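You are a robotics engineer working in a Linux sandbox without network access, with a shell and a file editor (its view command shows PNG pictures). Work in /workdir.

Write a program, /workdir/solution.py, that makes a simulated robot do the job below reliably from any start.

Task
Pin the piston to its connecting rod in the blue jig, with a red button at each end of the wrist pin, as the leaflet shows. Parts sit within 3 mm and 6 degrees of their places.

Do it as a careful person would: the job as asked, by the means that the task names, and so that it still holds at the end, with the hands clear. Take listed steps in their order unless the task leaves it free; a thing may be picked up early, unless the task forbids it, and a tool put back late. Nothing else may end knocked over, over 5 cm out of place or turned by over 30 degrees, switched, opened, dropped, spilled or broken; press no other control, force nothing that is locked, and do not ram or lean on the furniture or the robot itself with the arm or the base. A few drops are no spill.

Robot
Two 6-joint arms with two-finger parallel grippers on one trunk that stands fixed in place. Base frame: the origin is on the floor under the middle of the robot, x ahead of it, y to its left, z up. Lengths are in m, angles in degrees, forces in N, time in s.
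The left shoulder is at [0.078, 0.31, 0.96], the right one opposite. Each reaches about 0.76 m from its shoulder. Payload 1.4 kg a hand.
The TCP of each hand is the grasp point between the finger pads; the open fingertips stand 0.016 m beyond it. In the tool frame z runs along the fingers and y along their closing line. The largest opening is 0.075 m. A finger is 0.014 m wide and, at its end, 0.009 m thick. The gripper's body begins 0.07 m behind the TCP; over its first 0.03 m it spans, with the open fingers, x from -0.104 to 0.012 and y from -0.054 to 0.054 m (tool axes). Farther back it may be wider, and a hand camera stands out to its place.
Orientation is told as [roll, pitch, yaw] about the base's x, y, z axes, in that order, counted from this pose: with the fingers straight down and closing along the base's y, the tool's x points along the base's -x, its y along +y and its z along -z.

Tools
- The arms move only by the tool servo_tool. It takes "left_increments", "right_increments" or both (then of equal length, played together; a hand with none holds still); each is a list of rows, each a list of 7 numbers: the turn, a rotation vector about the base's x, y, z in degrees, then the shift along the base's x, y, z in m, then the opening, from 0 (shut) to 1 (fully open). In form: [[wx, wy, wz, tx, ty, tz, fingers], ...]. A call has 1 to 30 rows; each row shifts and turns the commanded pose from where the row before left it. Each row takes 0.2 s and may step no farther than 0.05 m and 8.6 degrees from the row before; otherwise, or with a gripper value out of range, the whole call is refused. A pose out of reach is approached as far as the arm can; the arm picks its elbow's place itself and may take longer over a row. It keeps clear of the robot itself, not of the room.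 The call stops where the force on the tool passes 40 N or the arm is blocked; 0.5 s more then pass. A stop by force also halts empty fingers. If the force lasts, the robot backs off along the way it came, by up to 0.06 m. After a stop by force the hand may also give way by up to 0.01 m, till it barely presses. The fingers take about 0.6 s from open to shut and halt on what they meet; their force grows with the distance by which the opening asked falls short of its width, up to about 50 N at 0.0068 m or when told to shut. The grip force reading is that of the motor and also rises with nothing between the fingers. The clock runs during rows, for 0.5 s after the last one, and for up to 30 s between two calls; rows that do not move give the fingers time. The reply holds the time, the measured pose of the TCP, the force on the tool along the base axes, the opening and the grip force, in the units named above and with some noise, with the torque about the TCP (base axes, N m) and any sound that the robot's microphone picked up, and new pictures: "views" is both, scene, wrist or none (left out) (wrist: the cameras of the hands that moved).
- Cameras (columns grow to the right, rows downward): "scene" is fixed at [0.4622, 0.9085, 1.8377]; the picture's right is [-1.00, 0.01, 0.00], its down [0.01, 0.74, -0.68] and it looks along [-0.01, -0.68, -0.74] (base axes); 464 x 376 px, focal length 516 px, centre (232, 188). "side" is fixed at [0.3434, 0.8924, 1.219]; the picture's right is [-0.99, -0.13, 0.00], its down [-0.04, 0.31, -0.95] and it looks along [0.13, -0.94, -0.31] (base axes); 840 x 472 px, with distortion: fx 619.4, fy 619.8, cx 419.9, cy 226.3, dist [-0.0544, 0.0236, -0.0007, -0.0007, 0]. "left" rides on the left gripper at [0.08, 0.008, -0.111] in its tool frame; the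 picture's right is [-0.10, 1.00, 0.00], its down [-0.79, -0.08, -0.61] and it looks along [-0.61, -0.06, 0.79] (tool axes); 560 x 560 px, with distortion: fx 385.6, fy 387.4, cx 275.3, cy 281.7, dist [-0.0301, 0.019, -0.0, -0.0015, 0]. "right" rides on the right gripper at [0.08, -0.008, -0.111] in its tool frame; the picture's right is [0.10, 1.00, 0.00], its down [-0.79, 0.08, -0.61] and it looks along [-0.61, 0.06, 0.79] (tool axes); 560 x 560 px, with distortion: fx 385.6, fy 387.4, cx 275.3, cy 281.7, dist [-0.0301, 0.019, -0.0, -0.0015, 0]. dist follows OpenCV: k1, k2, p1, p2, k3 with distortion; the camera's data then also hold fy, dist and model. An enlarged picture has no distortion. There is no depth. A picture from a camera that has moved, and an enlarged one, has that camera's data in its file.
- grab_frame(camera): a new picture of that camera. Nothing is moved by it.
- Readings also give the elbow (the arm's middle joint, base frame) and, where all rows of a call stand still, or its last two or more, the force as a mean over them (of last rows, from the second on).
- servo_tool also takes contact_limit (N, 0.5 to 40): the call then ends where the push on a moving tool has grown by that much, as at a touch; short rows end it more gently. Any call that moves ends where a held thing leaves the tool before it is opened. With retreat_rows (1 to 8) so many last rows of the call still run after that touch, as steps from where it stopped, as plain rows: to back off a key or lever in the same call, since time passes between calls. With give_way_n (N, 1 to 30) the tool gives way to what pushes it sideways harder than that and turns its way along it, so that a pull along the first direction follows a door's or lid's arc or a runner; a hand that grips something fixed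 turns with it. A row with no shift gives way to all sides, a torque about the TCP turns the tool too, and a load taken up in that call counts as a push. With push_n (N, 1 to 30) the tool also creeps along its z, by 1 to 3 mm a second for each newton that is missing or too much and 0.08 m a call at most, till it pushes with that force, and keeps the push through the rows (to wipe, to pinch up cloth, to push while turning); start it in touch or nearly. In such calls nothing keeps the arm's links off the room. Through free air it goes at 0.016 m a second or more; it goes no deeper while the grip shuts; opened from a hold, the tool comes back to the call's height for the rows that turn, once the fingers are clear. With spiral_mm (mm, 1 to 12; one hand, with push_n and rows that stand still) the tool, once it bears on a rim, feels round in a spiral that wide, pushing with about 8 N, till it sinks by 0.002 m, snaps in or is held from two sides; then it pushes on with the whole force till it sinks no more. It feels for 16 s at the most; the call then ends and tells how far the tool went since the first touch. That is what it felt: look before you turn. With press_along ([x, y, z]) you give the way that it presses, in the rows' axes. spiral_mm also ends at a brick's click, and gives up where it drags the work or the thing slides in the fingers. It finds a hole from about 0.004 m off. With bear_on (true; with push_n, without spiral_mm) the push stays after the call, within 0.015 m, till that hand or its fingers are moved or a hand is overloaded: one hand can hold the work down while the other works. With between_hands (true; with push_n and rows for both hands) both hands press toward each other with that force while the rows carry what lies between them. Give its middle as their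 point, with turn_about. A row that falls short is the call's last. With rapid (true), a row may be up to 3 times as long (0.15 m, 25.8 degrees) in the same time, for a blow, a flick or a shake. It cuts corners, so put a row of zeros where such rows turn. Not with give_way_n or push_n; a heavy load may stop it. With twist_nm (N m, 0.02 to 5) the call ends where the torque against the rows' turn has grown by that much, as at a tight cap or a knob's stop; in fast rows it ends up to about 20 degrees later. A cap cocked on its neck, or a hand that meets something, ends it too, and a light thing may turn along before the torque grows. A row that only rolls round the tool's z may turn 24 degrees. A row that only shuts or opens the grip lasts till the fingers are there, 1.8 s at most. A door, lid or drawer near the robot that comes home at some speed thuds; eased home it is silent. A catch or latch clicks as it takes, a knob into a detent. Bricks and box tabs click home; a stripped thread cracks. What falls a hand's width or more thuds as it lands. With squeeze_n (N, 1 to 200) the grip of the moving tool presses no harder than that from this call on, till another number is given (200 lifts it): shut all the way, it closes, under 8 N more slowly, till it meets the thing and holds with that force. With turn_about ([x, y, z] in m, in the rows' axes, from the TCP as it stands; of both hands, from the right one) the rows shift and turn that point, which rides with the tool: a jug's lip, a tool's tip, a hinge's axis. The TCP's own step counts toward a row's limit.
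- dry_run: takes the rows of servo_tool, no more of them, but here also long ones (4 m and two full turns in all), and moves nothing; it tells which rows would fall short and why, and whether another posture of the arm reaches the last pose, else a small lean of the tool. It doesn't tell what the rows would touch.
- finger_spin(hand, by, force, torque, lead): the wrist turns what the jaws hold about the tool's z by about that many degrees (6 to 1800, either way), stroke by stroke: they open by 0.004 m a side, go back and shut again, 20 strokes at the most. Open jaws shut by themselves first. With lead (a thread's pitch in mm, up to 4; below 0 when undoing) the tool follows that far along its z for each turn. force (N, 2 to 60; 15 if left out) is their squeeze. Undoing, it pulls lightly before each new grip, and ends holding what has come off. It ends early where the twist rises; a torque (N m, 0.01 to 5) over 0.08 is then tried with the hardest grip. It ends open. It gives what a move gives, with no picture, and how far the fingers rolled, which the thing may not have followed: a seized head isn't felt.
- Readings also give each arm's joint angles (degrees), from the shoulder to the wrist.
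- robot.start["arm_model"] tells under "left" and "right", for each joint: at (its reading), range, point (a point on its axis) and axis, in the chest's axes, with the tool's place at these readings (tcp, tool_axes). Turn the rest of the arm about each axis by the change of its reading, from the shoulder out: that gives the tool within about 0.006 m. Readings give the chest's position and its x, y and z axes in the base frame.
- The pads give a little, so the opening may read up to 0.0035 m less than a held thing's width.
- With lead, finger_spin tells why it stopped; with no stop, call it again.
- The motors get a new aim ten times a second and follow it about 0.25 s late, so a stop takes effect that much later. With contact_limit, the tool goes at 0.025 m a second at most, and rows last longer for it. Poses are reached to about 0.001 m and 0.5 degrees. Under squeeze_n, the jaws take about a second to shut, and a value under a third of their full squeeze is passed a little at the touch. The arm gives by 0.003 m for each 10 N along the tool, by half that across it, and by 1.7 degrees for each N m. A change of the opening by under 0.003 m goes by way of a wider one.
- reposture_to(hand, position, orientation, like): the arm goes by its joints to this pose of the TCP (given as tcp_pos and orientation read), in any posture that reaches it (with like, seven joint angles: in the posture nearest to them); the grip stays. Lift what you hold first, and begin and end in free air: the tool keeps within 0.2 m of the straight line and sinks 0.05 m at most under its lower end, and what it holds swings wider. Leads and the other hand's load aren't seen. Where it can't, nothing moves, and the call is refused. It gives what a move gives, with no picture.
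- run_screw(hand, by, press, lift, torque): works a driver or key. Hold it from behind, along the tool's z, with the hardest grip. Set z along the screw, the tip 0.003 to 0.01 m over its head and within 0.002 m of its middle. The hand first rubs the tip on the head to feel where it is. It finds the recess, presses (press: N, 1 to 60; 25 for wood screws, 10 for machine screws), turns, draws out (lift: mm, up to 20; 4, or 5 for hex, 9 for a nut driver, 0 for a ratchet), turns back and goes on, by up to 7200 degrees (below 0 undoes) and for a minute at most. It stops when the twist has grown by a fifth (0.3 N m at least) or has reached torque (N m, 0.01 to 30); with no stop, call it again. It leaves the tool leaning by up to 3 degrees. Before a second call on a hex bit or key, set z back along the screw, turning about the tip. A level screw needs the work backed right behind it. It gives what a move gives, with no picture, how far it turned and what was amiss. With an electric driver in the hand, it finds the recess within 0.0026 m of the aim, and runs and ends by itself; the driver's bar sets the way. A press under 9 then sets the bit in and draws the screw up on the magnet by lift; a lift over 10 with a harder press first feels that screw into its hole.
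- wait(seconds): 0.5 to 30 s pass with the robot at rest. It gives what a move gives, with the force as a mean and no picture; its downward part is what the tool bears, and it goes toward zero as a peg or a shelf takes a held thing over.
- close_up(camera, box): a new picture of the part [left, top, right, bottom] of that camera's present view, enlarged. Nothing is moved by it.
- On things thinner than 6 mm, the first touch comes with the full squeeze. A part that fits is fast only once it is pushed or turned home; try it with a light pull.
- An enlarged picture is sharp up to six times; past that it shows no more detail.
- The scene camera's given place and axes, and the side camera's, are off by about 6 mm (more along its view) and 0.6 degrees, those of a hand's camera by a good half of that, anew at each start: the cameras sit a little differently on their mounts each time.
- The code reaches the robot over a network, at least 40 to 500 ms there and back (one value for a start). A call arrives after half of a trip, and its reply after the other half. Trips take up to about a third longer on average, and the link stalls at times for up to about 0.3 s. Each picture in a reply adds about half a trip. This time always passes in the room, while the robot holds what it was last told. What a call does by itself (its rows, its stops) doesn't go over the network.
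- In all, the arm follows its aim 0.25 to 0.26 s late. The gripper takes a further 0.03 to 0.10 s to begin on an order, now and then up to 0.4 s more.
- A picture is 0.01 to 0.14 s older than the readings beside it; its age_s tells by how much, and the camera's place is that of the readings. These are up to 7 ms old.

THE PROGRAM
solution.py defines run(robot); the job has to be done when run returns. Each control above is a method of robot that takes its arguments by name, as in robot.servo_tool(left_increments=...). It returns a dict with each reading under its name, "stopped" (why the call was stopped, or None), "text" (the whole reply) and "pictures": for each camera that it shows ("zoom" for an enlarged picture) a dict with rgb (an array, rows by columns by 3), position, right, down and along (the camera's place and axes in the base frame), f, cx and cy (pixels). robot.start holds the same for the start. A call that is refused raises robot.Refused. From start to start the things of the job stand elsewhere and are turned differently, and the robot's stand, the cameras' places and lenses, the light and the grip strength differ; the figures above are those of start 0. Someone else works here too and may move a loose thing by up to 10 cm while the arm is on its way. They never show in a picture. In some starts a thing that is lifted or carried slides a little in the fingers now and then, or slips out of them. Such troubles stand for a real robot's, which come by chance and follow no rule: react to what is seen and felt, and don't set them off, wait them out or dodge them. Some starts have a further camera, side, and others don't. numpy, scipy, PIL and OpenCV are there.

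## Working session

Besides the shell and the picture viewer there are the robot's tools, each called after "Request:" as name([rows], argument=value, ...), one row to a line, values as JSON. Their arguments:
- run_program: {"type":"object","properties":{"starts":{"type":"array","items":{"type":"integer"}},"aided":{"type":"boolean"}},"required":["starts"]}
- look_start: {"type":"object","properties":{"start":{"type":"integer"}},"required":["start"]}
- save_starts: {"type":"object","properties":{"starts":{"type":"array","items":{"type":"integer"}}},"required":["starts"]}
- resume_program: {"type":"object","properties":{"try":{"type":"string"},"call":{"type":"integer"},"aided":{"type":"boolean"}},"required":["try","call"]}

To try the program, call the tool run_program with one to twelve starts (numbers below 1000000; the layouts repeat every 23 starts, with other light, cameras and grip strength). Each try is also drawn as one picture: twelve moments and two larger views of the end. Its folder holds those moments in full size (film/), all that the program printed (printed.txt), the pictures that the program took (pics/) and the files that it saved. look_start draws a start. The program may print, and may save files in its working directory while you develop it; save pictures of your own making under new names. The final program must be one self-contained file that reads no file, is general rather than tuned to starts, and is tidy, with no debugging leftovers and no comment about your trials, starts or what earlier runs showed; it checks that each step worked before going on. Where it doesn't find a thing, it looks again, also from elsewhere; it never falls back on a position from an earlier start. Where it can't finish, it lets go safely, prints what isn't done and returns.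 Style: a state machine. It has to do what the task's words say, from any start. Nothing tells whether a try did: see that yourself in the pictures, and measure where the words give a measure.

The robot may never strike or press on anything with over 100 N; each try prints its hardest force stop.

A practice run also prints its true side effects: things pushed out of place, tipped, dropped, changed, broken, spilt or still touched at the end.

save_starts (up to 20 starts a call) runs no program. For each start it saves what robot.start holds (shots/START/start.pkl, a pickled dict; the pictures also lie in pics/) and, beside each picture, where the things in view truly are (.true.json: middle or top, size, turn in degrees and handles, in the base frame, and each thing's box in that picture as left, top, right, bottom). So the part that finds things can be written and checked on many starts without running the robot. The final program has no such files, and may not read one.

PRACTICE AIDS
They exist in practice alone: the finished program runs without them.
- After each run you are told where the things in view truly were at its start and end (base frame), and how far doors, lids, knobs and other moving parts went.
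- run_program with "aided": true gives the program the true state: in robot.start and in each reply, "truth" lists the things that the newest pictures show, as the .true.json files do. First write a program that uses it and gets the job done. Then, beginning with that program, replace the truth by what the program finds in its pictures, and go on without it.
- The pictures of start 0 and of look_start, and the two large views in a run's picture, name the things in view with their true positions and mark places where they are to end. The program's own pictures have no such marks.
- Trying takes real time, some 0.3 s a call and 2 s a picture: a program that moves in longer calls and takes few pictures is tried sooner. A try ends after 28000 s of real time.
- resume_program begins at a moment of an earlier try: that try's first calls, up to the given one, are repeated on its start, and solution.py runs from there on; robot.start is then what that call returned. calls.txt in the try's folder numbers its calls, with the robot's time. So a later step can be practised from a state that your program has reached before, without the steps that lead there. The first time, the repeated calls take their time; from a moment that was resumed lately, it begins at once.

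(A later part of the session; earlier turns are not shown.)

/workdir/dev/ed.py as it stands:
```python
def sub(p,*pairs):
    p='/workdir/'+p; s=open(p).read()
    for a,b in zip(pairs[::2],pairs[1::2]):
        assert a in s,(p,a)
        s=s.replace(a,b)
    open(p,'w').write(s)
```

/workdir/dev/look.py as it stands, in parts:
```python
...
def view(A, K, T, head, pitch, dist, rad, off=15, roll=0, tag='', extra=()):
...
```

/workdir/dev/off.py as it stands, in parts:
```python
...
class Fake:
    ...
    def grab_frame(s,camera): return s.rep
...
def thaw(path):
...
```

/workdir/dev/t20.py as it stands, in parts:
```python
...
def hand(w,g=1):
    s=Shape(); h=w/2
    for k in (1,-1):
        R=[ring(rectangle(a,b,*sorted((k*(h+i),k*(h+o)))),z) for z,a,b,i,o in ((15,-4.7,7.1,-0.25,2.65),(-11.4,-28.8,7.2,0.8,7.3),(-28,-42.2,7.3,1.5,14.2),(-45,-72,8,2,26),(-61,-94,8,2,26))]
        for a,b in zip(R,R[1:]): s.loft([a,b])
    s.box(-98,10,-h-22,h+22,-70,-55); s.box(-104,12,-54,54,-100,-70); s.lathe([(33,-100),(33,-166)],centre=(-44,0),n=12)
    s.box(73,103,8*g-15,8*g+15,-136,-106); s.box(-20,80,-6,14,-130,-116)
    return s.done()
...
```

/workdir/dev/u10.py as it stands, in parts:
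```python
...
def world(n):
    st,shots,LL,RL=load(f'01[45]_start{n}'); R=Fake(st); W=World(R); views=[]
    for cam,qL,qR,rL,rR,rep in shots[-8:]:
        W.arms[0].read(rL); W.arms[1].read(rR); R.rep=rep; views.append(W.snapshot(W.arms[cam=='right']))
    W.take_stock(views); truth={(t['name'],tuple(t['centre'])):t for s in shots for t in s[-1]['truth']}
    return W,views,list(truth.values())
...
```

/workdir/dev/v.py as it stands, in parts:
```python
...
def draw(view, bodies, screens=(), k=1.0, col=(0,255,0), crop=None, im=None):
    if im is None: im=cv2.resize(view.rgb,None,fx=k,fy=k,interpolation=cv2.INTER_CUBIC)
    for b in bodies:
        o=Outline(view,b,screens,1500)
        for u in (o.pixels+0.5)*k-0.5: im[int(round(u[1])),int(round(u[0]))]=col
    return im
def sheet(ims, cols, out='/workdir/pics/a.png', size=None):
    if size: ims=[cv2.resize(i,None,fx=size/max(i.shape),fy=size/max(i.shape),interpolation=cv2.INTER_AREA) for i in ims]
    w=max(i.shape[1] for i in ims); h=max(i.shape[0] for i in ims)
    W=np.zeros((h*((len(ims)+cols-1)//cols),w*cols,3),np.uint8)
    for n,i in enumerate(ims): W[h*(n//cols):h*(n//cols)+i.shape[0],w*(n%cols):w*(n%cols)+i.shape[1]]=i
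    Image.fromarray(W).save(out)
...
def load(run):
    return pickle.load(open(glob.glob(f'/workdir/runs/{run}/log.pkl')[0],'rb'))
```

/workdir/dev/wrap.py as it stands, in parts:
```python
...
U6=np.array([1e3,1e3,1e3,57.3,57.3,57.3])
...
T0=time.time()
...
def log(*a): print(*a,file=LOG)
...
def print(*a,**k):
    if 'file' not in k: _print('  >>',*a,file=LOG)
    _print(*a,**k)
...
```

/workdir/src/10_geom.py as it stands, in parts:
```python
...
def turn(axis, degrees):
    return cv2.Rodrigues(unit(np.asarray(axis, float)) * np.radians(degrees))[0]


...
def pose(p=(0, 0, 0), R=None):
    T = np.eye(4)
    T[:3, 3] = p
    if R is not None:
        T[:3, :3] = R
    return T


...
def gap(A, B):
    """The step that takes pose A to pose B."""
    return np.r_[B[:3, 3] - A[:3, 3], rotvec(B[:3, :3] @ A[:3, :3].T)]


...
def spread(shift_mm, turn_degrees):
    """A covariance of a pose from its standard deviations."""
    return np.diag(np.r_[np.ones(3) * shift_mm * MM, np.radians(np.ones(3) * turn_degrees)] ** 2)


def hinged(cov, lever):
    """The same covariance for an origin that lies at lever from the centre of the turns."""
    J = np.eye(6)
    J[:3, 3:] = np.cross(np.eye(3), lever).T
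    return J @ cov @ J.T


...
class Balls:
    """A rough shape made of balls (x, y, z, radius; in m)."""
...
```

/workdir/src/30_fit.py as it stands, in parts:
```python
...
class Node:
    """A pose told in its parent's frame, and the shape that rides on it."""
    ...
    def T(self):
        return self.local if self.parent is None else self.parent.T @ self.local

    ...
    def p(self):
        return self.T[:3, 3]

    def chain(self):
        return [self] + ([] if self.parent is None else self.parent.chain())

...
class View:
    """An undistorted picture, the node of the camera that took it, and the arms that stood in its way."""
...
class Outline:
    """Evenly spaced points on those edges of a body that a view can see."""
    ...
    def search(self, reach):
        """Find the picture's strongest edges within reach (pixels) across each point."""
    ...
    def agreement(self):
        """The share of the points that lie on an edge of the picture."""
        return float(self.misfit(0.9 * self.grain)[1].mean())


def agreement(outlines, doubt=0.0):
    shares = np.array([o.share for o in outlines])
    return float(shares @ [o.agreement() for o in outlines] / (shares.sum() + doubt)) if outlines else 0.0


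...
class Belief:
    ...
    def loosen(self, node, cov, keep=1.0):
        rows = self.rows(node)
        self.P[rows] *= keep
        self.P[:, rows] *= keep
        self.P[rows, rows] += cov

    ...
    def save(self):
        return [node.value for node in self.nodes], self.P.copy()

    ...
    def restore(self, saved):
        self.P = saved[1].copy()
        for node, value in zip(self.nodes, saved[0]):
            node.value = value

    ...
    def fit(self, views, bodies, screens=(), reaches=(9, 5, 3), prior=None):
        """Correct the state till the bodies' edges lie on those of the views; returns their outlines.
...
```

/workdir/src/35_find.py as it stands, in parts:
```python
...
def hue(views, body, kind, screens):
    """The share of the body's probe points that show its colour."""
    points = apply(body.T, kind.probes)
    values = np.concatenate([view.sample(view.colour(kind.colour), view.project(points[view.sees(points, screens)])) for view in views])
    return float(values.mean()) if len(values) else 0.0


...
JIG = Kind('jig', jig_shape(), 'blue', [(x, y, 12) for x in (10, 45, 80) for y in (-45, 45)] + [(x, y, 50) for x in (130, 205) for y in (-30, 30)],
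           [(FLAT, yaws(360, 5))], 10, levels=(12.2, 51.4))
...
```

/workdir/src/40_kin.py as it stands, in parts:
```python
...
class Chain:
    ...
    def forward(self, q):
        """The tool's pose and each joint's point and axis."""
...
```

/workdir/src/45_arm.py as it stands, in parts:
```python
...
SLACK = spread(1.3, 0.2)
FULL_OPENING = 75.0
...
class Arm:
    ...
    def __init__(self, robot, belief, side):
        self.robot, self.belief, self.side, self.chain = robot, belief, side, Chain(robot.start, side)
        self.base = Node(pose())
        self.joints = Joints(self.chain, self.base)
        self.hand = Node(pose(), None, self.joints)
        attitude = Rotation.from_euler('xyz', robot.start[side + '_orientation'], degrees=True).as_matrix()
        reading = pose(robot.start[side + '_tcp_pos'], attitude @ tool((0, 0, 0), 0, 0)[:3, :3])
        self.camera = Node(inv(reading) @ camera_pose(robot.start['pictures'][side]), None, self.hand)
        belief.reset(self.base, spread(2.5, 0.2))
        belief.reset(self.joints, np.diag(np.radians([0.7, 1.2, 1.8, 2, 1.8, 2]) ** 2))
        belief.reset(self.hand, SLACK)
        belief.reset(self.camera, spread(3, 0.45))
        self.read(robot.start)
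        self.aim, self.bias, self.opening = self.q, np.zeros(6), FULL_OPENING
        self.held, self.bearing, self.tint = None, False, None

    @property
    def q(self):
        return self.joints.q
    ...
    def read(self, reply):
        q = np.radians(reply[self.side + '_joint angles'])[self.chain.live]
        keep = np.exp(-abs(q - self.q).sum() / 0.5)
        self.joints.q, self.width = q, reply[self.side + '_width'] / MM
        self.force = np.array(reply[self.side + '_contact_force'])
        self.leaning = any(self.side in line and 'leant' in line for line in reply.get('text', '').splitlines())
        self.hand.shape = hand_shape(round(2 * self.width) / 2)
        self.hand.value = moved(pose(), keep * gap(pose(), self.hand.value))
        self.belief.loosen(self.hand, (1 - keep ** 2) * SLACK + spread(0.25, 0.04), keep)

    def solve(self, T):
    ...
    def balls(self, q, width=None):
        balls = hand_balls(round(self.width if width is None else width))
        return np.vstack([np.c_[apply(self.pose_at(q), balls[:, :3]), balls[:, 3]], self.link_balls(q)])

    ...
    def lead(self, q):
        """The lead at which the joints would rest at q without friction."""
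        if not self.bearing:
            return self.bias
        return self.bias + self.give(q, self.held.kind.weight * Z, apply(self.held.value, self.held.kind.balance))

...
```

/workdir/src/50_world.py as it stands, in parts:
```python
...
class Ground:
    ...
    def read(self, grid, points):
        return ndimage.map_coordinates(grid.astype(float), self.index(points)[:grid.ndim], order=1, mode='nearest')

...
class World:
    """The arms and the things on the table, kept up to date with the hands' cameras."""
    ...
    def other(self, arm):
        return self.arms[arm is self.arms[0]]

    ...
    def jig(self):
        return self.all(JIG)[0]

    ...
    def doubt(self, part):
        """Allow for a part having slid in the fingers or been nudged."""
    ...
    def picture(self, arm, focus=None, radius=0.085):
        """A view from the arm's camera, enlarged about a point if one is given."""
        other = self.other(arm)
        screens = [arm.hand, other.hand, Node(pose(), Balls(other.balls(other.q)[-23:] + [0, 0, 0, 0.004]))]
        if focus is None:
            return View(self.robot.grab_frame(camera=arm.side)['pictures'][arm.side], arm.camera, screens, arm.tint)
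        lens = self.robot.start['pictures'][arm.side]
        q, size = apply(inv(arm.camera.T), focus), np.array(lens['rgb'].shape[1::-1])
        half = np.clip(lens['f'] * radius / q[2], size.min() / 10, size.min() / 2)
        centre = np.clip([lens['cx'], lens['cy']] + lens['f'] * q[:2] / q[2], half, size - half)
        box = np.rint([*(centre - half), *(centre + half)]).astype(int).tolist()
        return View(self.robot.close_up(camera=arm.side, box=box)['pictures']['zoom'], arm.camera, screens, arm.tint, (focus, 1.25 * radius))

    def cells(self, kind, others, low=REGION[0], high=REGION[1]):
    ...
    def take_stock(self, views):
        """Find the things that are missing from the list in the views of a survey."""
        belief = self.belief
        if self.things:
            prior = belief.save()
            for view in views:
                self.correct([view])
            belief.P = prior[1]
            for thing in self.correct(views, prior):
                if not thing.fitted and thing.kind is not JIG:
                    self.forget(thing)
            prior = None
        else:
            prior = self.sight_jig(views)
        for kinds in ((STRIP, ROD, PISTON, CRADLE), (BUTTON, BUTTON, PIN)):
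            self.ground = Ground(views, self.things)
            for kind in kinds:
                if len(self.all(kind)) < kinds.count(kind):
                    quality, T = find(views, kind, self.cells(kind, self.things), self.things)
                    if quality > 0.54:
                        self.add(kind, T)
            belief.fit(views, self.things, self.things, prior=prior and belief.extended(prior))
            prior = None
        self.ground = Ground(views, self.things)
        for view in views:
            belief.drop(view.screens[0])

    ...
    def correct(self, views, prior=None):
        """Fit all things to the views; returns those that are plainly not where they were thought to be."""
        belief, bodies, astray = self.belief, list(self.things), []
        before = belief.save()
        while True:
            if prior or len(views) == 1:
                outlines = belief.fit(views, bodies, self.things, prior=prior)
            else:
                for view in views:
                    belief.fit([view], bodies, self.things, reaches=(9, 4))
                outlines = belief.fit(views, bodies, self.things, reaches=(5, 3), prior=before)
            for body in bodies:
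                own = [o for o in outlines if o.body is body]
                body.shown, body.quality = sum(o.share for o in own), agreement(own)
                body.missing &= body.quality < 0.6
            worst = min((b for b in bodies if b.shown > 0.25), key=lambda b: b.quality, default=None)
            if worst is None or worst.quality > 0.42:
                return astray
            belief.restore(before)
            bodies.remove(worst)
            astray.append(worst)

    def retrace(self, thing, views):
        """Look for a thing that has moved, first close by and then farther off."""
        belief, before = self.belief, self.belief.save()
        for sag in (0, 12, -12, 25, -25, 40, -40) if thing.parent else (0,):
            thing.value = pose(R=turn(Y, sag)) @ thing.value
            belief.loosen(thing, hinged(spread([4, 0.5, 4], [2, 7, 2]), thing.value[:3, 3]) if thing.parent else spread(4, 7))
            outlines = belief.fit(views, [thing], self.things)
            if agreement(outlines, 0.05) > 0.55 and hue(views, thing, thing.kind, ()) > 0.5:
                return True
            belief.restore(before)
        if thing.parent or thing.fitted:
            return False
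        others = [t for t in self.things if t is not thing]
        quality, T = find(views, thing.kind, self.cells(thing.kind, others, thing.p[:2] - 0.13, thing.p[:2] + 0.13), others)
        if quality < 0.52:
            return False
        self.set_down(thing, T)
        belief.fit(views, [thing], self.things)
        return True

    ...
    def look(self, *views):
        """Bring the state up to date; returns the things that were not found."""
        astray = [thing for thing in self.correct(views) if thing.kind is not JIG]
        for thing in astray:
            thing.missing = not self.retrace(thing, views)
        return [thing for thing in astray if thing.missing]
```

```bash
cd /workdir && python3 - <<'E'
import sys; sys.path.insert(0,'dev')
from ed import sub
sub('src/45_arm.py',
'''        self.read(robot.start)
        self.aim, self.bias, self.opening = self.q, np.zeros(6), FULL_OPENING
        self.held, self.bearing, self.tint = None, False, None
''','''        self.held, self.bearing, self.tint = None, False, None
        self.read(robot.start)
        self.aim, self.bias, self.opening = self.q, np.zeros(6), FULL_OPENING
''',
'''        self.belief.loosen(self.hand, (1 - keep ** 2) * SLACK + spread(0.25, 0.04), keep)
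''','''        self.belief.loosen(self.hand, (1 - keep ** 2) * SLACK + spread(0.2, 0.03), keep)
        self.belief.loosen(self.joints, (1 - keep ** 2) * np.radians(0.06) ** 2 * np.eye(6))
        self.belief.loosen(self.camera, spread(0.03, 0.005))
        if self.held:
            self.belief.loosen(self.held, (1 - keep ** 2) * hinged(spread([2, 0.1, 2], [0.4, 2, 0.4]), self.held.value[:3, 3]))
''')
sub('src/50_world.py',
'''        other = self.other(arm)
        screens = [arm.hand, other.hand, Node(pose(), Balls(other.balls(other.q)[-23:] + [0, 0, 0, 0.004]))]
        if focus is None:
            return View(self.robot.grab_frame(camera=arm.side)['pictures'][arm.side], arm.camera, screens, arm.tint)
''','''        other = self.other(arm)
        screens = [arm.hand, other.hand, Node(pose(), Balls(other.balls(other.q)[-23:] + [0, 0, 0, 0.004]))]
        if focus is None:
            reply = self.robot.grab_frame(camera=arm.side)
            arm.read(reply)
            return View(reply['pictures'][arm.side], arm.camera, screens, arm.tint)
''',
'''        return View(self.robot.close_up(camera=arm.side, box=box)['pictures']['zoom'], arm.camera, screens, arm.tint, (focus, 1.25 * radius))
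''','''        reply = self.robot.close_up(camera=arm.side, box=box)
        arm.read(reply)
        return View(reply['pictures']['zoom'], arm.camera, screens, arm.tint, (focus, 1.25 * radius))
''',
'''            worst = min((b for b in bodies if b.shown > 0.25), key=lambda b: b.quality, default=None)
            if worst is None or worst.quality > 0.42:
                return astray
''','''            doubtful = [b for b in bodies if b.shown > 0.25 and b.quality < (0.6 if b.parent else 0.42)]
            worst = min(doubtful, key=lambda b: b.quality - bool(b.parent), default=None)
            if worst is None:
                return astray
''',
'''        belief, before = self.belief, self.belief.save()
        for sag in (0, 12, -12, 25, -25, 40, -40) if thing.parent else (0,):
            thing.value = pose(R=turn(Y, sag)) @ thing.value
            belief.loosen(thing, hinged(spread([4, 0.5, 4], [2, 7, 2]), thing.value[:3, 3]) if thing.parent else spread(4, 7))
            outlines = belief.fit(views, [thing], self.things)
            if agreement(outlines, 0.05) > 0.55 and hue(views, thing, thing.kind, ()) > 0.5:
                return True
            belief.restore(before)
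        if thing.parent or thing.fitted:
''','''        belief, before, tries = self.belief, self.belief.save(), []
        for sag, slide in itertools.product((0, 12, -12, 25, -25, 40, -40), (0, 0.009, 0.018)) if thing.parent else [(0, 0)]:
            if thing.parent:
                thing.value = pose(-slide * thing.parent.T[2, :3] * [1, 0, 1], turn(Y, sag)) @ thing.value
            belief.loosen(thing, hinged(spread([4, 0.5, 4], [2, 7, 2]), thing.value[:3, 3]) if thing.parent else spread(4, 7))
            quality = agreement(belief.fit(views, [thing], self.things), 0.05)
            tries.append((quality * (hue(views, thing, thing.kind, self.things[:0]) > 0.4), belief.save()))
            belief.restore(before)
            if tries[-1][0] > 0.66:
                break
        quality, state = max(tries, key=lambda t: t[0])
        if quality > 0.53:
            belief.restore(state)
            return True
        if thing.parent or thing.fitted:
''','self.things[:0]','()')
E
cat > dev/u15.py <<'E'
exec(open('/workdir/dev/off.py').read())
# replay looks: u15.py RUN N...
ims=[]
for n in sys.argv[2:]:
    J,views=thaw(f'/workdir/runs/{sys.argv[1]}*/lk_{int(n):03d}.pkl'); W=J.world; t=time.time(); v0=J.part.value
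    lost=W.look(*views)
    os_=[o for o in (Outline(v,J.part,W.things) for v in views) if len(o)>8]
    for o in os_: o.search(3*o.grain)
    print(n,f'{time.time()-t:.1f}s',[b.kind.name for b in lost],' '.join(f'{b.kind.name[:3]}{b.quality:.2f}/{b.shown:.1f}' for b in W.things if b.shown>0.05),f'part {agreement(os_):.2f}',gap(v0,J.part.value)*U6)
    ims+=[draw(v,W.things,W.things)[::-1,::-1] for v in views]
sheet(ims,3,size=520)
E
OMP_NUM_THREADS=1 python3 dev/u15.py 034_start119 104 106 109
```

```text
104 9.4s [] jig0.69/0.9 str0.70/1.0 rod0.71/0.2 pis0.45/1.9 cra0.75/1.0 but0.77/0.8 but0.60/1.6 pin0.75/1.0 part 0.63 [ 3.668  0.128 15.946 -0.266 -1.676 -0.257]
106 8.3s ['piston'] jig0.79/0.3 pis0.38/0.8 but0.63/1.6 part 0.32 [ 0.093  0.039 -0.144 -0.025  0.022 -0.012]
109 1.8s ['button'] jig0.43/0.1 pis0.47/1.0 but0.32/0.6 part 0.79 [ 2.894  0.177 12.601  0.231 -3.018  0.343]
```

```bash
cd /workdir && python3 - <<'E'
import sys; sys.path.insert(0,'dev')
from ed import sub
sub('src/50_world.py',
'''        astray = [thing for thing in self.correct(views) if thing.kind is not JIG]
        for thing in astray:
            thing.missing = not self.retrace(thing, views)
        return [thing for thing in astray if thing.missing]
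''','''        astray = self.correct(views)
        for held in [thing for thing in astray if thing.parent]:
            held.missing = not self.retrace(held, views)
            if held.missing:
                return [held]
            astray = self.correct(views)
        if self.jig in astray:
            for node in [arm.hand for arm in self.arms] + [thing for thing in self.things if thing.kind is not JIG]:
                self.belief.loosen(node, 9 * SLACK if node in self.arms else SLACK)
            astray = self.correct(views)
        for thing in astray:
            thing.missing = thing.parent is None and thing.kind is not JIG and not self.retrace(thing, views)
        return [thing for thing in astray if thing.missing]
''',
'''            for node in [arm.hand for arm in self.arms] + [thing for thing in self.things if thing.kind is not JIG]:
                self.belief.loosen(node, 9 * SLACK if node in self.arms else SLACK)
''','''            for arm in self.arms:
                self.belief.loosen(arm.hand, 9 * SLACK)
            for thing in self.things:
                self.belief.loosen(thing, spread([1.5, 1.5, 0.3], 0.3))
''')
E
OMP_NUM_THREADS=1 python3 dev/u15.py 034_start119 104 109;  OMP_NUM_THREADS=1 python3 dev/u15.py 034_start137 170 176
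```

```text
104 10.8s [] jig0.71/0.8 str0.70/1.0 rod0.72/0.2 pis0.63/1.9 cra0.75/1.0 but0.77/0.8 but0.71/1.3 pin0.75/1.0 part 0.65 [ 3.653  0.147 15.963 -0.275 -1.671 -0.259]
109 1.6s [] jig0.46/0.1 pis0.79/1.0 but0.42/0.4 part 0.79 [ 2.884  0.178 12.615  0.234 -3.023  0.343]
170 4.0s [] jig0.81/0.5 str0.80/0.1 rod0.75/0.8 pis0.77/0.7 but0.82/0.9 pin0.80/0.7 part 0.74 [ 0.36   0.006 -0.472 -0.056  0.005 -0.003]
176 3.1s [] jig0.82/0.5 str0.79/0.1 rod0.77/0.7 pis0.79/0.7 but0.84/0.9 pin0.80/0.7 part 0.77 [-0.073  0.514  0.882  0.281 -0.173  0.084]
```

```bash
cd /workdir && cat > /tmp/t.py <<'E'
exec(open('/workdir/dev/off.py').read())
J,views=thaw(f'/workdir/runs/034_start119/lk_104.pkl'); W=J.world; v0=J.part.value
W.look(*views)
for k in range(3):
    for v in views:
        o=Outline(v,J.part,W.things); o.search(3*o.grain); print(round(o.agreement(),2),len(o),round(o.grain,1),end=' ; ')
    print(gap(v0,J.part.value)*U6); W.doubt(J.part); W.look(*views)
a,b=[draw(v,W.things,W.things,k)[::-1,::-1] for v,k in zip(views,(1.4,3))]
sheet([a,b[700:1300,600:1200]],2)
E
OMP_NUM_THREADS=1 python3 /tmp/t.py
```

```text
0.78 255 1.0 ; 0.5 284 1.0 ; [ 3.653  0.147 15.963 -0.275 -1.671 -0.259]
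0.78 254 1.0 ; 0.49 282 1.0 ; [ 3.641  0.16  15.972 -0.284 -1.688 -0.256]
0.78 254 1.0 ; 0.5 277 1.0 ; [ 3.641  0.157 15.964 -0.274 -1.686 -0.254]
```

View /workdir/pics/a.png

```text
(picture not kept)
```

```bash
cd /workdir && python3 - <<'E'
import sys; sys.path.insert(0,'dev')
from ed import sub
sub('src/50_world.py',
'''        astray = self.correct(views)
        for held in [thing for thing in astray if thing.parent]:
            held.missing = not self.retrace(held, views)
''','''        before, astray = self.belief.save(), self.correct(views)
        for held in [thing for thing in astray if thing.parent]:
            self.belief.restore(before)
            held.missing = not self.retrace(held, [view for view in views if view.camera.parent is held.parent])
''',
'''        if self.jig in astray:
''','''        if any(thing.parent or thing.kind is JIG for thing in astray):
''')
E
OMP_NUM_THREADS=1 python3 /tmp/t.py; OMP_NUM_THREADS=1 python3 dev/u15.py 034_start119 104 106 109 116
```

```text
0.78 254 1.0 ; 0.51 286 1.0 ; [ 3.621  0.129 15.981 -0.265 -1.699 -0.265]
0.78 254 1.0 ; 0.48 283 1.0 ; [ 3.64   0.142 16.053 -0.264 -1.656 -0.261]
0.78 254 1.0 ; 0.51 280 1.0 ; [ 3.629  0.143 16.042 -0.258 -1.667 -0.256]
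104 4.5s [] jig0.70/0.8 str0.70/1.0 rod0.72/0.2 pis0.64/1.9 cra0.75/1.0 but0.77/0.8 but0.70/1.3 pin0.75/1.0 part 0.65 [ 3.621  0.129 15.981 -0.265 -1.699 -0.265]
106 5.6s [] jig0.83/0.3 pis0.54/1.0 but0.72/1.3 part 0.46 [ 2.926  1.278 12.242 -1.002 -6.118 -0.39 ]
109 1.8s [] jig0.45/0.1 pis0.79/1.0 but0.43/0.5 part 0.79 [ 2.885  0.179 12.614  0.228 -3.022  0.339]
116 6.9s [] jig0.82/0.3 pis0.50/1.0 but0.75/1.1 part 0.48 [ 8.396 -1.083  8.058  1.679  1.576  0.22 ]
```

```bash
cd /workdir && cat > /tmp/t2.py <<'E'
exec(open('/workdir/dev/off.py').read())
np.set_printoptions(precision=1)
for run in ('034_start124','034_start132','034_start137','034_start119'):
    ref=None
    for l in open(f'runs/{run}/log.txt'):
        if l.startswith('== '):
            st,n,step=l.split()[1],int(l.split()[2][1:]),int(l.split()[-1])
            if step not in (1,2) or st not in ('fetch','enter','slide') or run.endswith('119') and n<240: continue
            J,_=thaw(f'runs/{run}/cp_{n}.pkl')
            if st=='fetch': ref={a.side:(a.base.T,a.joints.value,a.camera.value) for a in J.world.arms}; continue
            a=J.arm; B,o,C=ref[a.side]; T0=B@a.chain.forward(a.q+o)[0]
            g=a.lead(a.q)-a.bias; T1=B@a.chain.forward(a.q+o-g)[0]
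            print(run[-3:],step,'seen',gap(T0,a.hand.T)*U6,'doff',np.degrees(a.joints.value-o),'give',np.degrees(-g),gap(T0,T1)[:3]*1e3)
E
OMP_NUM_THREADS=1 python3 /tmp/t2.py
```

```text
124 1 seen [-1.7  0.8 -2.3 -0.1  0.7 -0.5] doff [ 0.   0.2 -0.3  0.2 -0.1 -0. ] give [-0.   2.1  1.3  3.8 -1.1  0.1] [-21.8   9.1 -38.7]
124 2 seen [-1.4 -0.6 -0.2 -0.   0.6 -0. ] doff [-0.   0.  -0.   0.1 -0.   0.1] give [-0.   2.3  1.6  5.7  0.2 -1. ] [-36.6 -12.4 -38. ]
132 1 seen [-2.   0.9 -1.6 -0.3  0.3  0.1] doff [ 0.   0.2 -0.2  0.1 -0.1  0.1] give [-0.   1.7  1.   1.2 -0.3  0.1] [-12.4   3.1 -20.7]
132 2 seen [-0.9 -2.1 -1.7  0.1  0.3  0.3] doff [-0.1  0.3 -0.4  0.2 -0.1 -0.1] give [-0.   2.2  1.5  4.4 -0.1 -0.7] [-29.2 -16.6 -30.8]
137 1 seen [-0.1  2.2 -1.2 -0.   0.6  0. ] doff [ 0.1 -0.1 -0.1  0.1 -0.  -0. ] give [-0.   1.6  0.9  0.1  0.3 -0. ] [ -6.3   2.3 -16.9]
137 2 seen [-2.1  3.2 -1.8  0.2  0.3  0.2] doff [-0.   0.2 -0.1 -0.  -0.1  0.1] give [-0.   2.1  1.2  1.5  1.9  0. ] [-14.1  12.9 -26.6]
119 1 seen [-2.3  0.8 -1.8 -0.1  0.5 -0. ] doff [ 0.   0.1 -0.1  0.   0.   0. ] give [-0.   1.9  1.2  3.1 -0.8  0.1] [-20.9   6.8 -32. ]
119 2 seen [-2.4 -2.8 -1.3  0.   0.3 -0. ] doff [-0.  -0.1  0.4 -0.2  0.   0.2] give [-0.   2.2  1.5  4.5  0.2 -0.8] [-31.  -13.8 -31.7]
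```

```bash
cd /workdir && cat > /tmp/t.py <<'E'
exec(open('/workdir/dev/off.py').read())
np.set_printoptions(precision=1)
J,views=thaw(f'/workdir/runs/034_start119/lk_104.pkl'); W=J.world; v0=J.part.value
H=[a.hand.T for a in W.arms]; ims=[]
def st(tag):
    for v in views:
        for b in (J.part,W.jig):
            o=Outline(v,b,W.things); o.search(3*o.grain); print(round(o.agreement(),2),len(o),end=' ; ')
    print(tag,[gap(h,a.hand.T)*U6 for h,a in zip(H,W.arms)],gap(v0,J.part.value)*U6)
    a,b=[draw(v,W.things,W.things,k)[::-1,::-1] for v,k in zip(views,(1,2.8))]; ims.extend([a,b[650:1210,600:1160]])
W.retrace(J.part,views[:1]); st('retr')
W.belief.fit(views[:1],W.things,W.things,reaches=(9,4)); st('v0')
W.belief.fit(views[1:],W.things,W.things,reaches=(9,4)); st('v1')
sheet(ims[::2]+ims[1::2],3)
E
OMP_NUM_THREADS=1 python3 /tmp/t.py
```

```text
0.78 253 ; 0.34 173 ; 0.51 282 ; 0.57 341 ; retr [array([ 0.,  0., -0.,  0.,  0., -0.]), array([-0.,  0.,  0., -0.,  0., -0.])] [ 3.6  0.1 16.  -0.3 -1.7 -0.3]
0.78 253 ; 0.46 171 ; 0.42 285 ; 0.56 346 ; v0 [array([ 1.8,  1.1,  1.3, -0.1, -0.1, -0.2]), array([-0.1,  0.1,  0. , -0. ,  0. , -0. ])] [ 3.6  0.1 16.  -0.3 -1.7 -0.3]
0.78 254 ; 0.46 169 ; 0.49 284 ; 0.73 349 ; v1 [array([ 1.7,  1. ,  1.3, -0. , -0.3, -0.2]), array([ 2.1, -0. , -0.1,  0. ,  0.2, -0. ])] [ 3.6  0.2 16.  -0.3 -1.7 -0.3]
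```

View /workdir/pics/a.png

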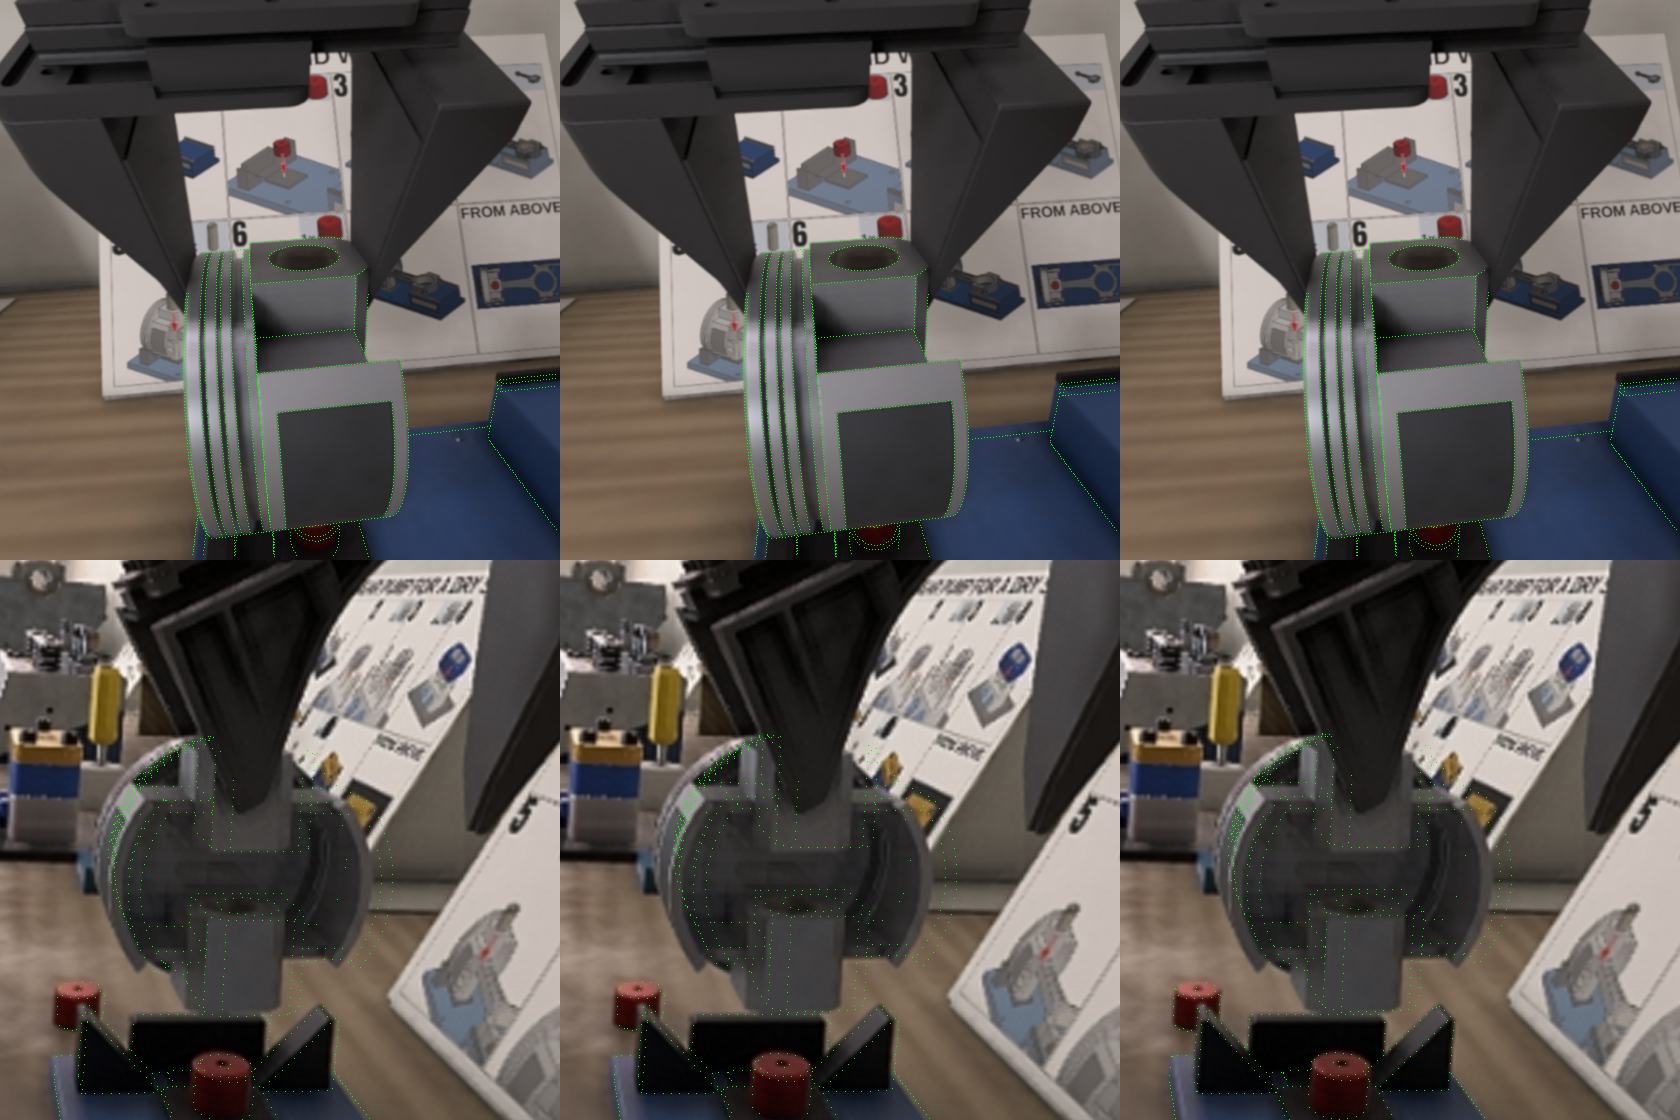

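```bash
cd /workdir && cat > /tmp/t3.py <<'E'
exec(open('/workdir/dev/off.py').read())
np.set_printoptions(precision=1)
for run in ('034_start119','034_start124'):
  d=f'runs/{run}'; st=pickle.load(open(d+'/start.pkl','rb')); W0=World(Fake(st))
  calls=[l.split() for l in open(d+'/calls.txt') if l[0].isdigit()]; pics=sorted(glob.glob(d+'/pics/*.json')); pics=[p for p in pics if not p.split('/')[-1].startswith('000') and 'true' not in p]
  ns=[int(c[0]) for c in calls if c[-1] in ('grab_frame','close_up')]; P=dict(zip(ns,pics))
  for l in open(d+'/log.txt'):
    if l.startswith('  look') and 'jig' in l and 'str' in l and 'cra' in l:
        n=int(l.split()[1][1:]); J,views=thaw(f'{d}/lk_{n:03d}.pkl')
        if len(views)==2: print(run[-3:],n,[((np.array(json.load(open(P[n-1+i]))['position'])-(a.chain.forward(a.q)[0]@a0.camera.value)[:3,3])*1e3) for i,(a,a0) in enumerate(zip(J.world.arms,W0.arms))])
E
OMP_NUM_THREADS=1 python3 /tmp/t3.py
```

```text
119 56 [array([-1.1,  0.4, -1. ]), array([-0.8,  2.2, -0.5])]
119 104 [array([-0.2,  0. ,  1.2]), array([-1.7,  2. ,  0.4])]
119 114 [array([ 1.2, -0.2,  1.5]), array([-1.4,  2.3, -0.9])]
119 124 [array([ 0.2,  0. , -1.3]), array([-0.1,  2.1, -1.4])]
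119 261 [array([-0.4,  1.4, -0.8]), array([-0.9,  3. , -0.6])]
119 419 [array([ 0.3,  1. , -1.1]), array([-2.3,  2.1, -0. ])]
124 58 [array([-0.9,  1.7,  0.9]), array([-2.6,  2.4,  1.9])]
124 103 [array([-0.6,  1. ,  1.2]), array([-2.5,  3.9,  2.1])]
124 197 [array([-0.2,  1. ,  0.8]), array([-3.3,  0.9,  3. ])]
```

```bash
cd /workdir && cat > /tmp/t.py <<'E'
exec(open('/workdir/dev/off.py').read())
np.set_printoptions(precision=1)
J,views=thaw(f'/workdir/runs/034_start119/lk_104.pkl'); W=J.world; v0=J.part.value; A=W.arms[0]
H=[a.hand.T for a in W.arms]; o0=A.joints.value
W.retrace(J.part,views[:1]); s=W.belief.save()
for mode in (0,1):
    W.belief.restore(s)
    if mode: W.belief.loosen(A.joints,np.eye(6)*np.radians(1)**2)
    else: W.belief.loosen(A.hand,spread(5,1))
    W.correct(views[::-1])
    print(' '.join(f'{b.kind.name[:3]}{b.quality:.2f}/{b.shown:.1f}' for b in W.things if b.shown>0.05),[gap(h,a.hand.T)*U6 for h,a in zip(H,W.arms)],np.degrees(A.joints.value-o0),np.degrees(A.q))
for n in (49,61,81,94,266):
    K,_=thaw(f'/workdir/runs/034_start119/cp_{n}.pkl'); a=K.world.arms[0]; print(n,np.degrees(a.q),np.degrees(a.joints.value),gap(pose(),a.hand.value)*U6,K.world.jig.p*1e3)
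E
OMP_NUM_THREADS=1 python3 /tmp/t.py; sed -n '94,102p' runs/034_start119/calls.txt
```

```text
jig0.74/0.8 str0.69/1.0 rod0.71/0.2 pis0.74/1.9 cra0.75/1.0 but0.77/0.8 but0.83/1.1 pin0.75/1.0 [array([-4.4,  3.2, -0.6, -0.9,  0.2, -0.9]), array([ 2.1, -0.3, -0.1,  0. ,  0.1, -0.1])] [ 0.  0. -0.  0. -0.  0.] [22.4 64.9 28.2 56.9 98.8 21.5]
jig0.72/0.8 str0.70/1.0 rod0.71/0.2 pis0.74/1.9 cra0.75/1.0 but0.77/0.8 but0.83/1.1 pin0.75/1.0 [array([-4.6,  0.4, -0.4,  0.2,  0.4,  0.5]), array([ 2.4, -0.3, -0.2,  0. ,  0.2, -0.1])] [ 0.2 -0.3  0.4  0.6  0.4  0.6] [22.4 64.9 28.2 56.9 98.8 21.5]
49 [ 27.4  35.5 104.8   3.6 103.3  22.6] [ 0.8  0.   0.7  1.7  2.2 -1.4] [-0.9 -2.   1.1 -0.3  0.2 -0.2] [600.1  71.6 729.5]
61 [20.4 58.1 66.9 15.5 82.1 -6.2] [ 0.9  0.1  0.6  1.8  2.2 -1.3] [-0.   0.1  0.5 -0.   0.2 -0.1] [600.   71.4 729.5]
81 [20.2 52.2 70.9 18.3 81.8 -6.6] [ 0.9  0.2  0.5  1.8  2.3 -1.3] [ 0.1 -1.2  1.3 -0.1  0.3  0. ] [599.7  71.5 729.5]
94 [  7.6  38.6  80.8  68.2 115.8 106.7] [ 0.9  0.2  0.4  1.8  2.2 -1.2] [ 0.2 -0.9 -0.2  0.   0.1 -0.1] [599.2  71.7 729.5]
266 [ 23.6  50.9  66.   22.7 102.7  20.3] [-0.2  0.5  0.5  1.7  2.  -1.1] [ 2.6  0.9 -0.2  0.   0.5 -0. ] [597.1  74.9 729.3]
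94 347.0 s grab_frame
95 356.9 s servo_tool
96 363.6 s servo_tool
97 370.3 s servo_tool
98 376.9 s servo_tool
99 383.8 s servo_tool
100 390.5 s servo_tool
101 396.3 s servo_tool
102 402.9 s servo_tool
```

```bash
cd /workdir && python3 - <<'E'
import sys; sys.path.insert(0,'dev')
from ed import sub
sub('src/45_arm.py',
'''        self.belief.loosen(self.hand, (1 - keep ** 2) * SLACK + spread(0.2, 0.03), keep)
''','''        load = 1 + self.held.kind.weight / 2 if self.held else 1
        self.belief.loosen(self.hand, (1 - keep ** 2) * load * SLACK + spread(0.2, 0.03), keep)
''')
sub('src/50_world.py',
'''                for view in views:
                    belief.fit([view], bodies, self.things, reaches=(9, 4))
''','''                for view in sorted(views, key=lambda view: any(view.camera.parent is thing.parent for thing in self.things)):
                    belief.fit([view], bodies, self.things, reaches=(9, 4))
''',
'''                body.missing &= body.quality < 0.6
''','''                if body.parent:
                    body.quality = min([body.quality] + [o.agreement() + 0.05 for o in own if o.share > 0.3])
                body.missing &= body.quality < 0.6
''')
E
OMP_NUM_THREADS=1 python3 dev/u15.py 034_start119 104 114 124; sed -n '/def correct/,$p' src/50_world.py
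```

```text
104 3.9s [] jig0.72/0.8 str0.70/1.0 rod0.71/0.2 pis0.74/1.9 cra0.75/1.0 but0.77/0.8 but0.83/1.1 pin0.75/1.0 part 0.74 [ 3.608  0.198 15.858 -0.407 -1.773 -0.36 ]
114 5.8s [] jig0.80/0.7 str0.68/0.8 pis0.76/1.9 cra0.74/1.0 but0.82/1.0 but0.80/1.0 pin0.71/0.6 part 0.76 [ 7.04  -0.296  9.119  1.046 -0.385 -0.243]
124 3.8s [] jig0.78/1.1 str0.64/0.9 rod0.67/0.1 pis0.77/1.9 cra0.76/0.9 but0.82/1.0 but0.83/0.9 pin0.71/1.0 part 0.77 [ 7.47  -0.798  7.06   1.49  -0.734 -0.032]
    def correct(self, views, prior=None):
        """Fit all things to the views; returns those that are plainly not where they were thought to be."""
        belief, bodies, astray = self.belief, list(self.things), []
        before = belief.save()
        while True:
            if prior or len(views) == 1:
                outlines = belief.fit(views, bodies, self.things, prior=prior)
            else:
                for view in sorted(views, key=lambda view: any(view.camera.parent is thing.parent for thing in self.things)):
                    belief.fit([view], bodies, self.things, reaches=(9, 4))
                outlines = belief.fit(views, bodies, self.things, reaches=(5, 3), prior=before)
            for body in bodies:
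                own = [o for o in outlines if o.body is body]
                body.shown, body.quality = sum(o.share for o in own), agreement(own)
                if body.parent:
                    body.quality = min([body.quality] + [o.agreement() + 0.05 for o in own if o.share > 0.3])
                body.missing &= body.quality < 0.6
            doubtful = [b for b in bodies if b.shown > 0.25 and b.quality < (0.6 if b.parent else 0.42)]
            worst = min(doubtful, key=lambda b: b.quality - bool(b.parent), default=None)
            if worst is None:
                return astray
            belief.restore(before)
            bodies.remove(worst)
            astray.append(worst)

    def retrace(self, thing, views):
        """Look for a thing that has moved, first close by and then farther off."""
        belief, before, tries = self.belief, self.belief.save(), []
        for sag, slide in itertools.product((0, 12, -12, 25, -25, 40, -40), (0, 0.009, 0.018)) if thing.parent else [(0, 0)]:
            if thing.parent:
                thing.value = pose(-slide * thing.parent.T[2, :3] * [1, 0, 1], turn(Y, sag)) @ thing.value
            belief.loosen(thing, hinged(spread([4, 0.5, 4], [2, 7, 2]), thing.value[:3, 3]) if thing.parent else spread(4, 7))
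            quality = agreement(belief.fit(views, [thing], self.things), 0.05)
            tries.append((quality * (hue(views, thing, thing.kind, ()) > 0.4), belief.save()))
            belief.restore(before)
            if tries[-1][0] > 0.66:
                break
        quality, state = max(tries, key=lambda t: t[0])
        if quality > 0.53:
            belief.restore(state)
            return True
        if thing.parent or thing.fitted:
            return False
        others = [t for t in self.things if t is not thing]
        quality, T = find(views, thing.kind, self.cells(thing.kind, others, thing.p[:2] - 0.13, thing.p[:2] + 0.13), others)
        if quality < 0.52:
            return False
        self.set_down(thing, T)
        belief.fit(views, [thing], self.things)
        return True

    def likeliest(self, thing, poses, views):
        """Put a thing at that one of some poses which the views bear out best."""
        def support(T):
            thing.value = T
            outlines = [o for o in (Outline(view, thing, self.things) for view in views) if len(o) >= 8]
            for o in outlines:
                o.search(3 * o.grain)
            return sum(o.share * (o.agreement() - 0.5) for o in outlines)

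        self.set_down(thing, max(poses, key=support), spread([0.5, 0.5, 1.5], 1))

    def look(self, *views):
        """Bring the state up to date; returns the things that were not found."""
        before, astray = self.belief.save(), self.correct(views)
        for held in [thing for thing in astray if thing.parent]:
            self.belief.restore(before)
            held.missing = not self.retrace(held, [view for view in views if view.camera.parent is held.parent])
            if held.missing:
                return [held]
            astray = self.correct(views)
        if any(thing.parent or thing.kind is JIG for thing in astray):
            for arm in self.arms:
                self.belief.loosen(arm.hand, 9 * SLACK)
            for thing in self.things:
                self.belief.loosen(thing, spread([1.5, 1.5, 0.3], 0.3))
            astray = self.correct(views)
        for thing in astray:
            thing.missing = thing.parent is None and thing.kind is not JIG and not self.retrace(thing, views)
        return [thing for thing in astray if thing.missing]
```

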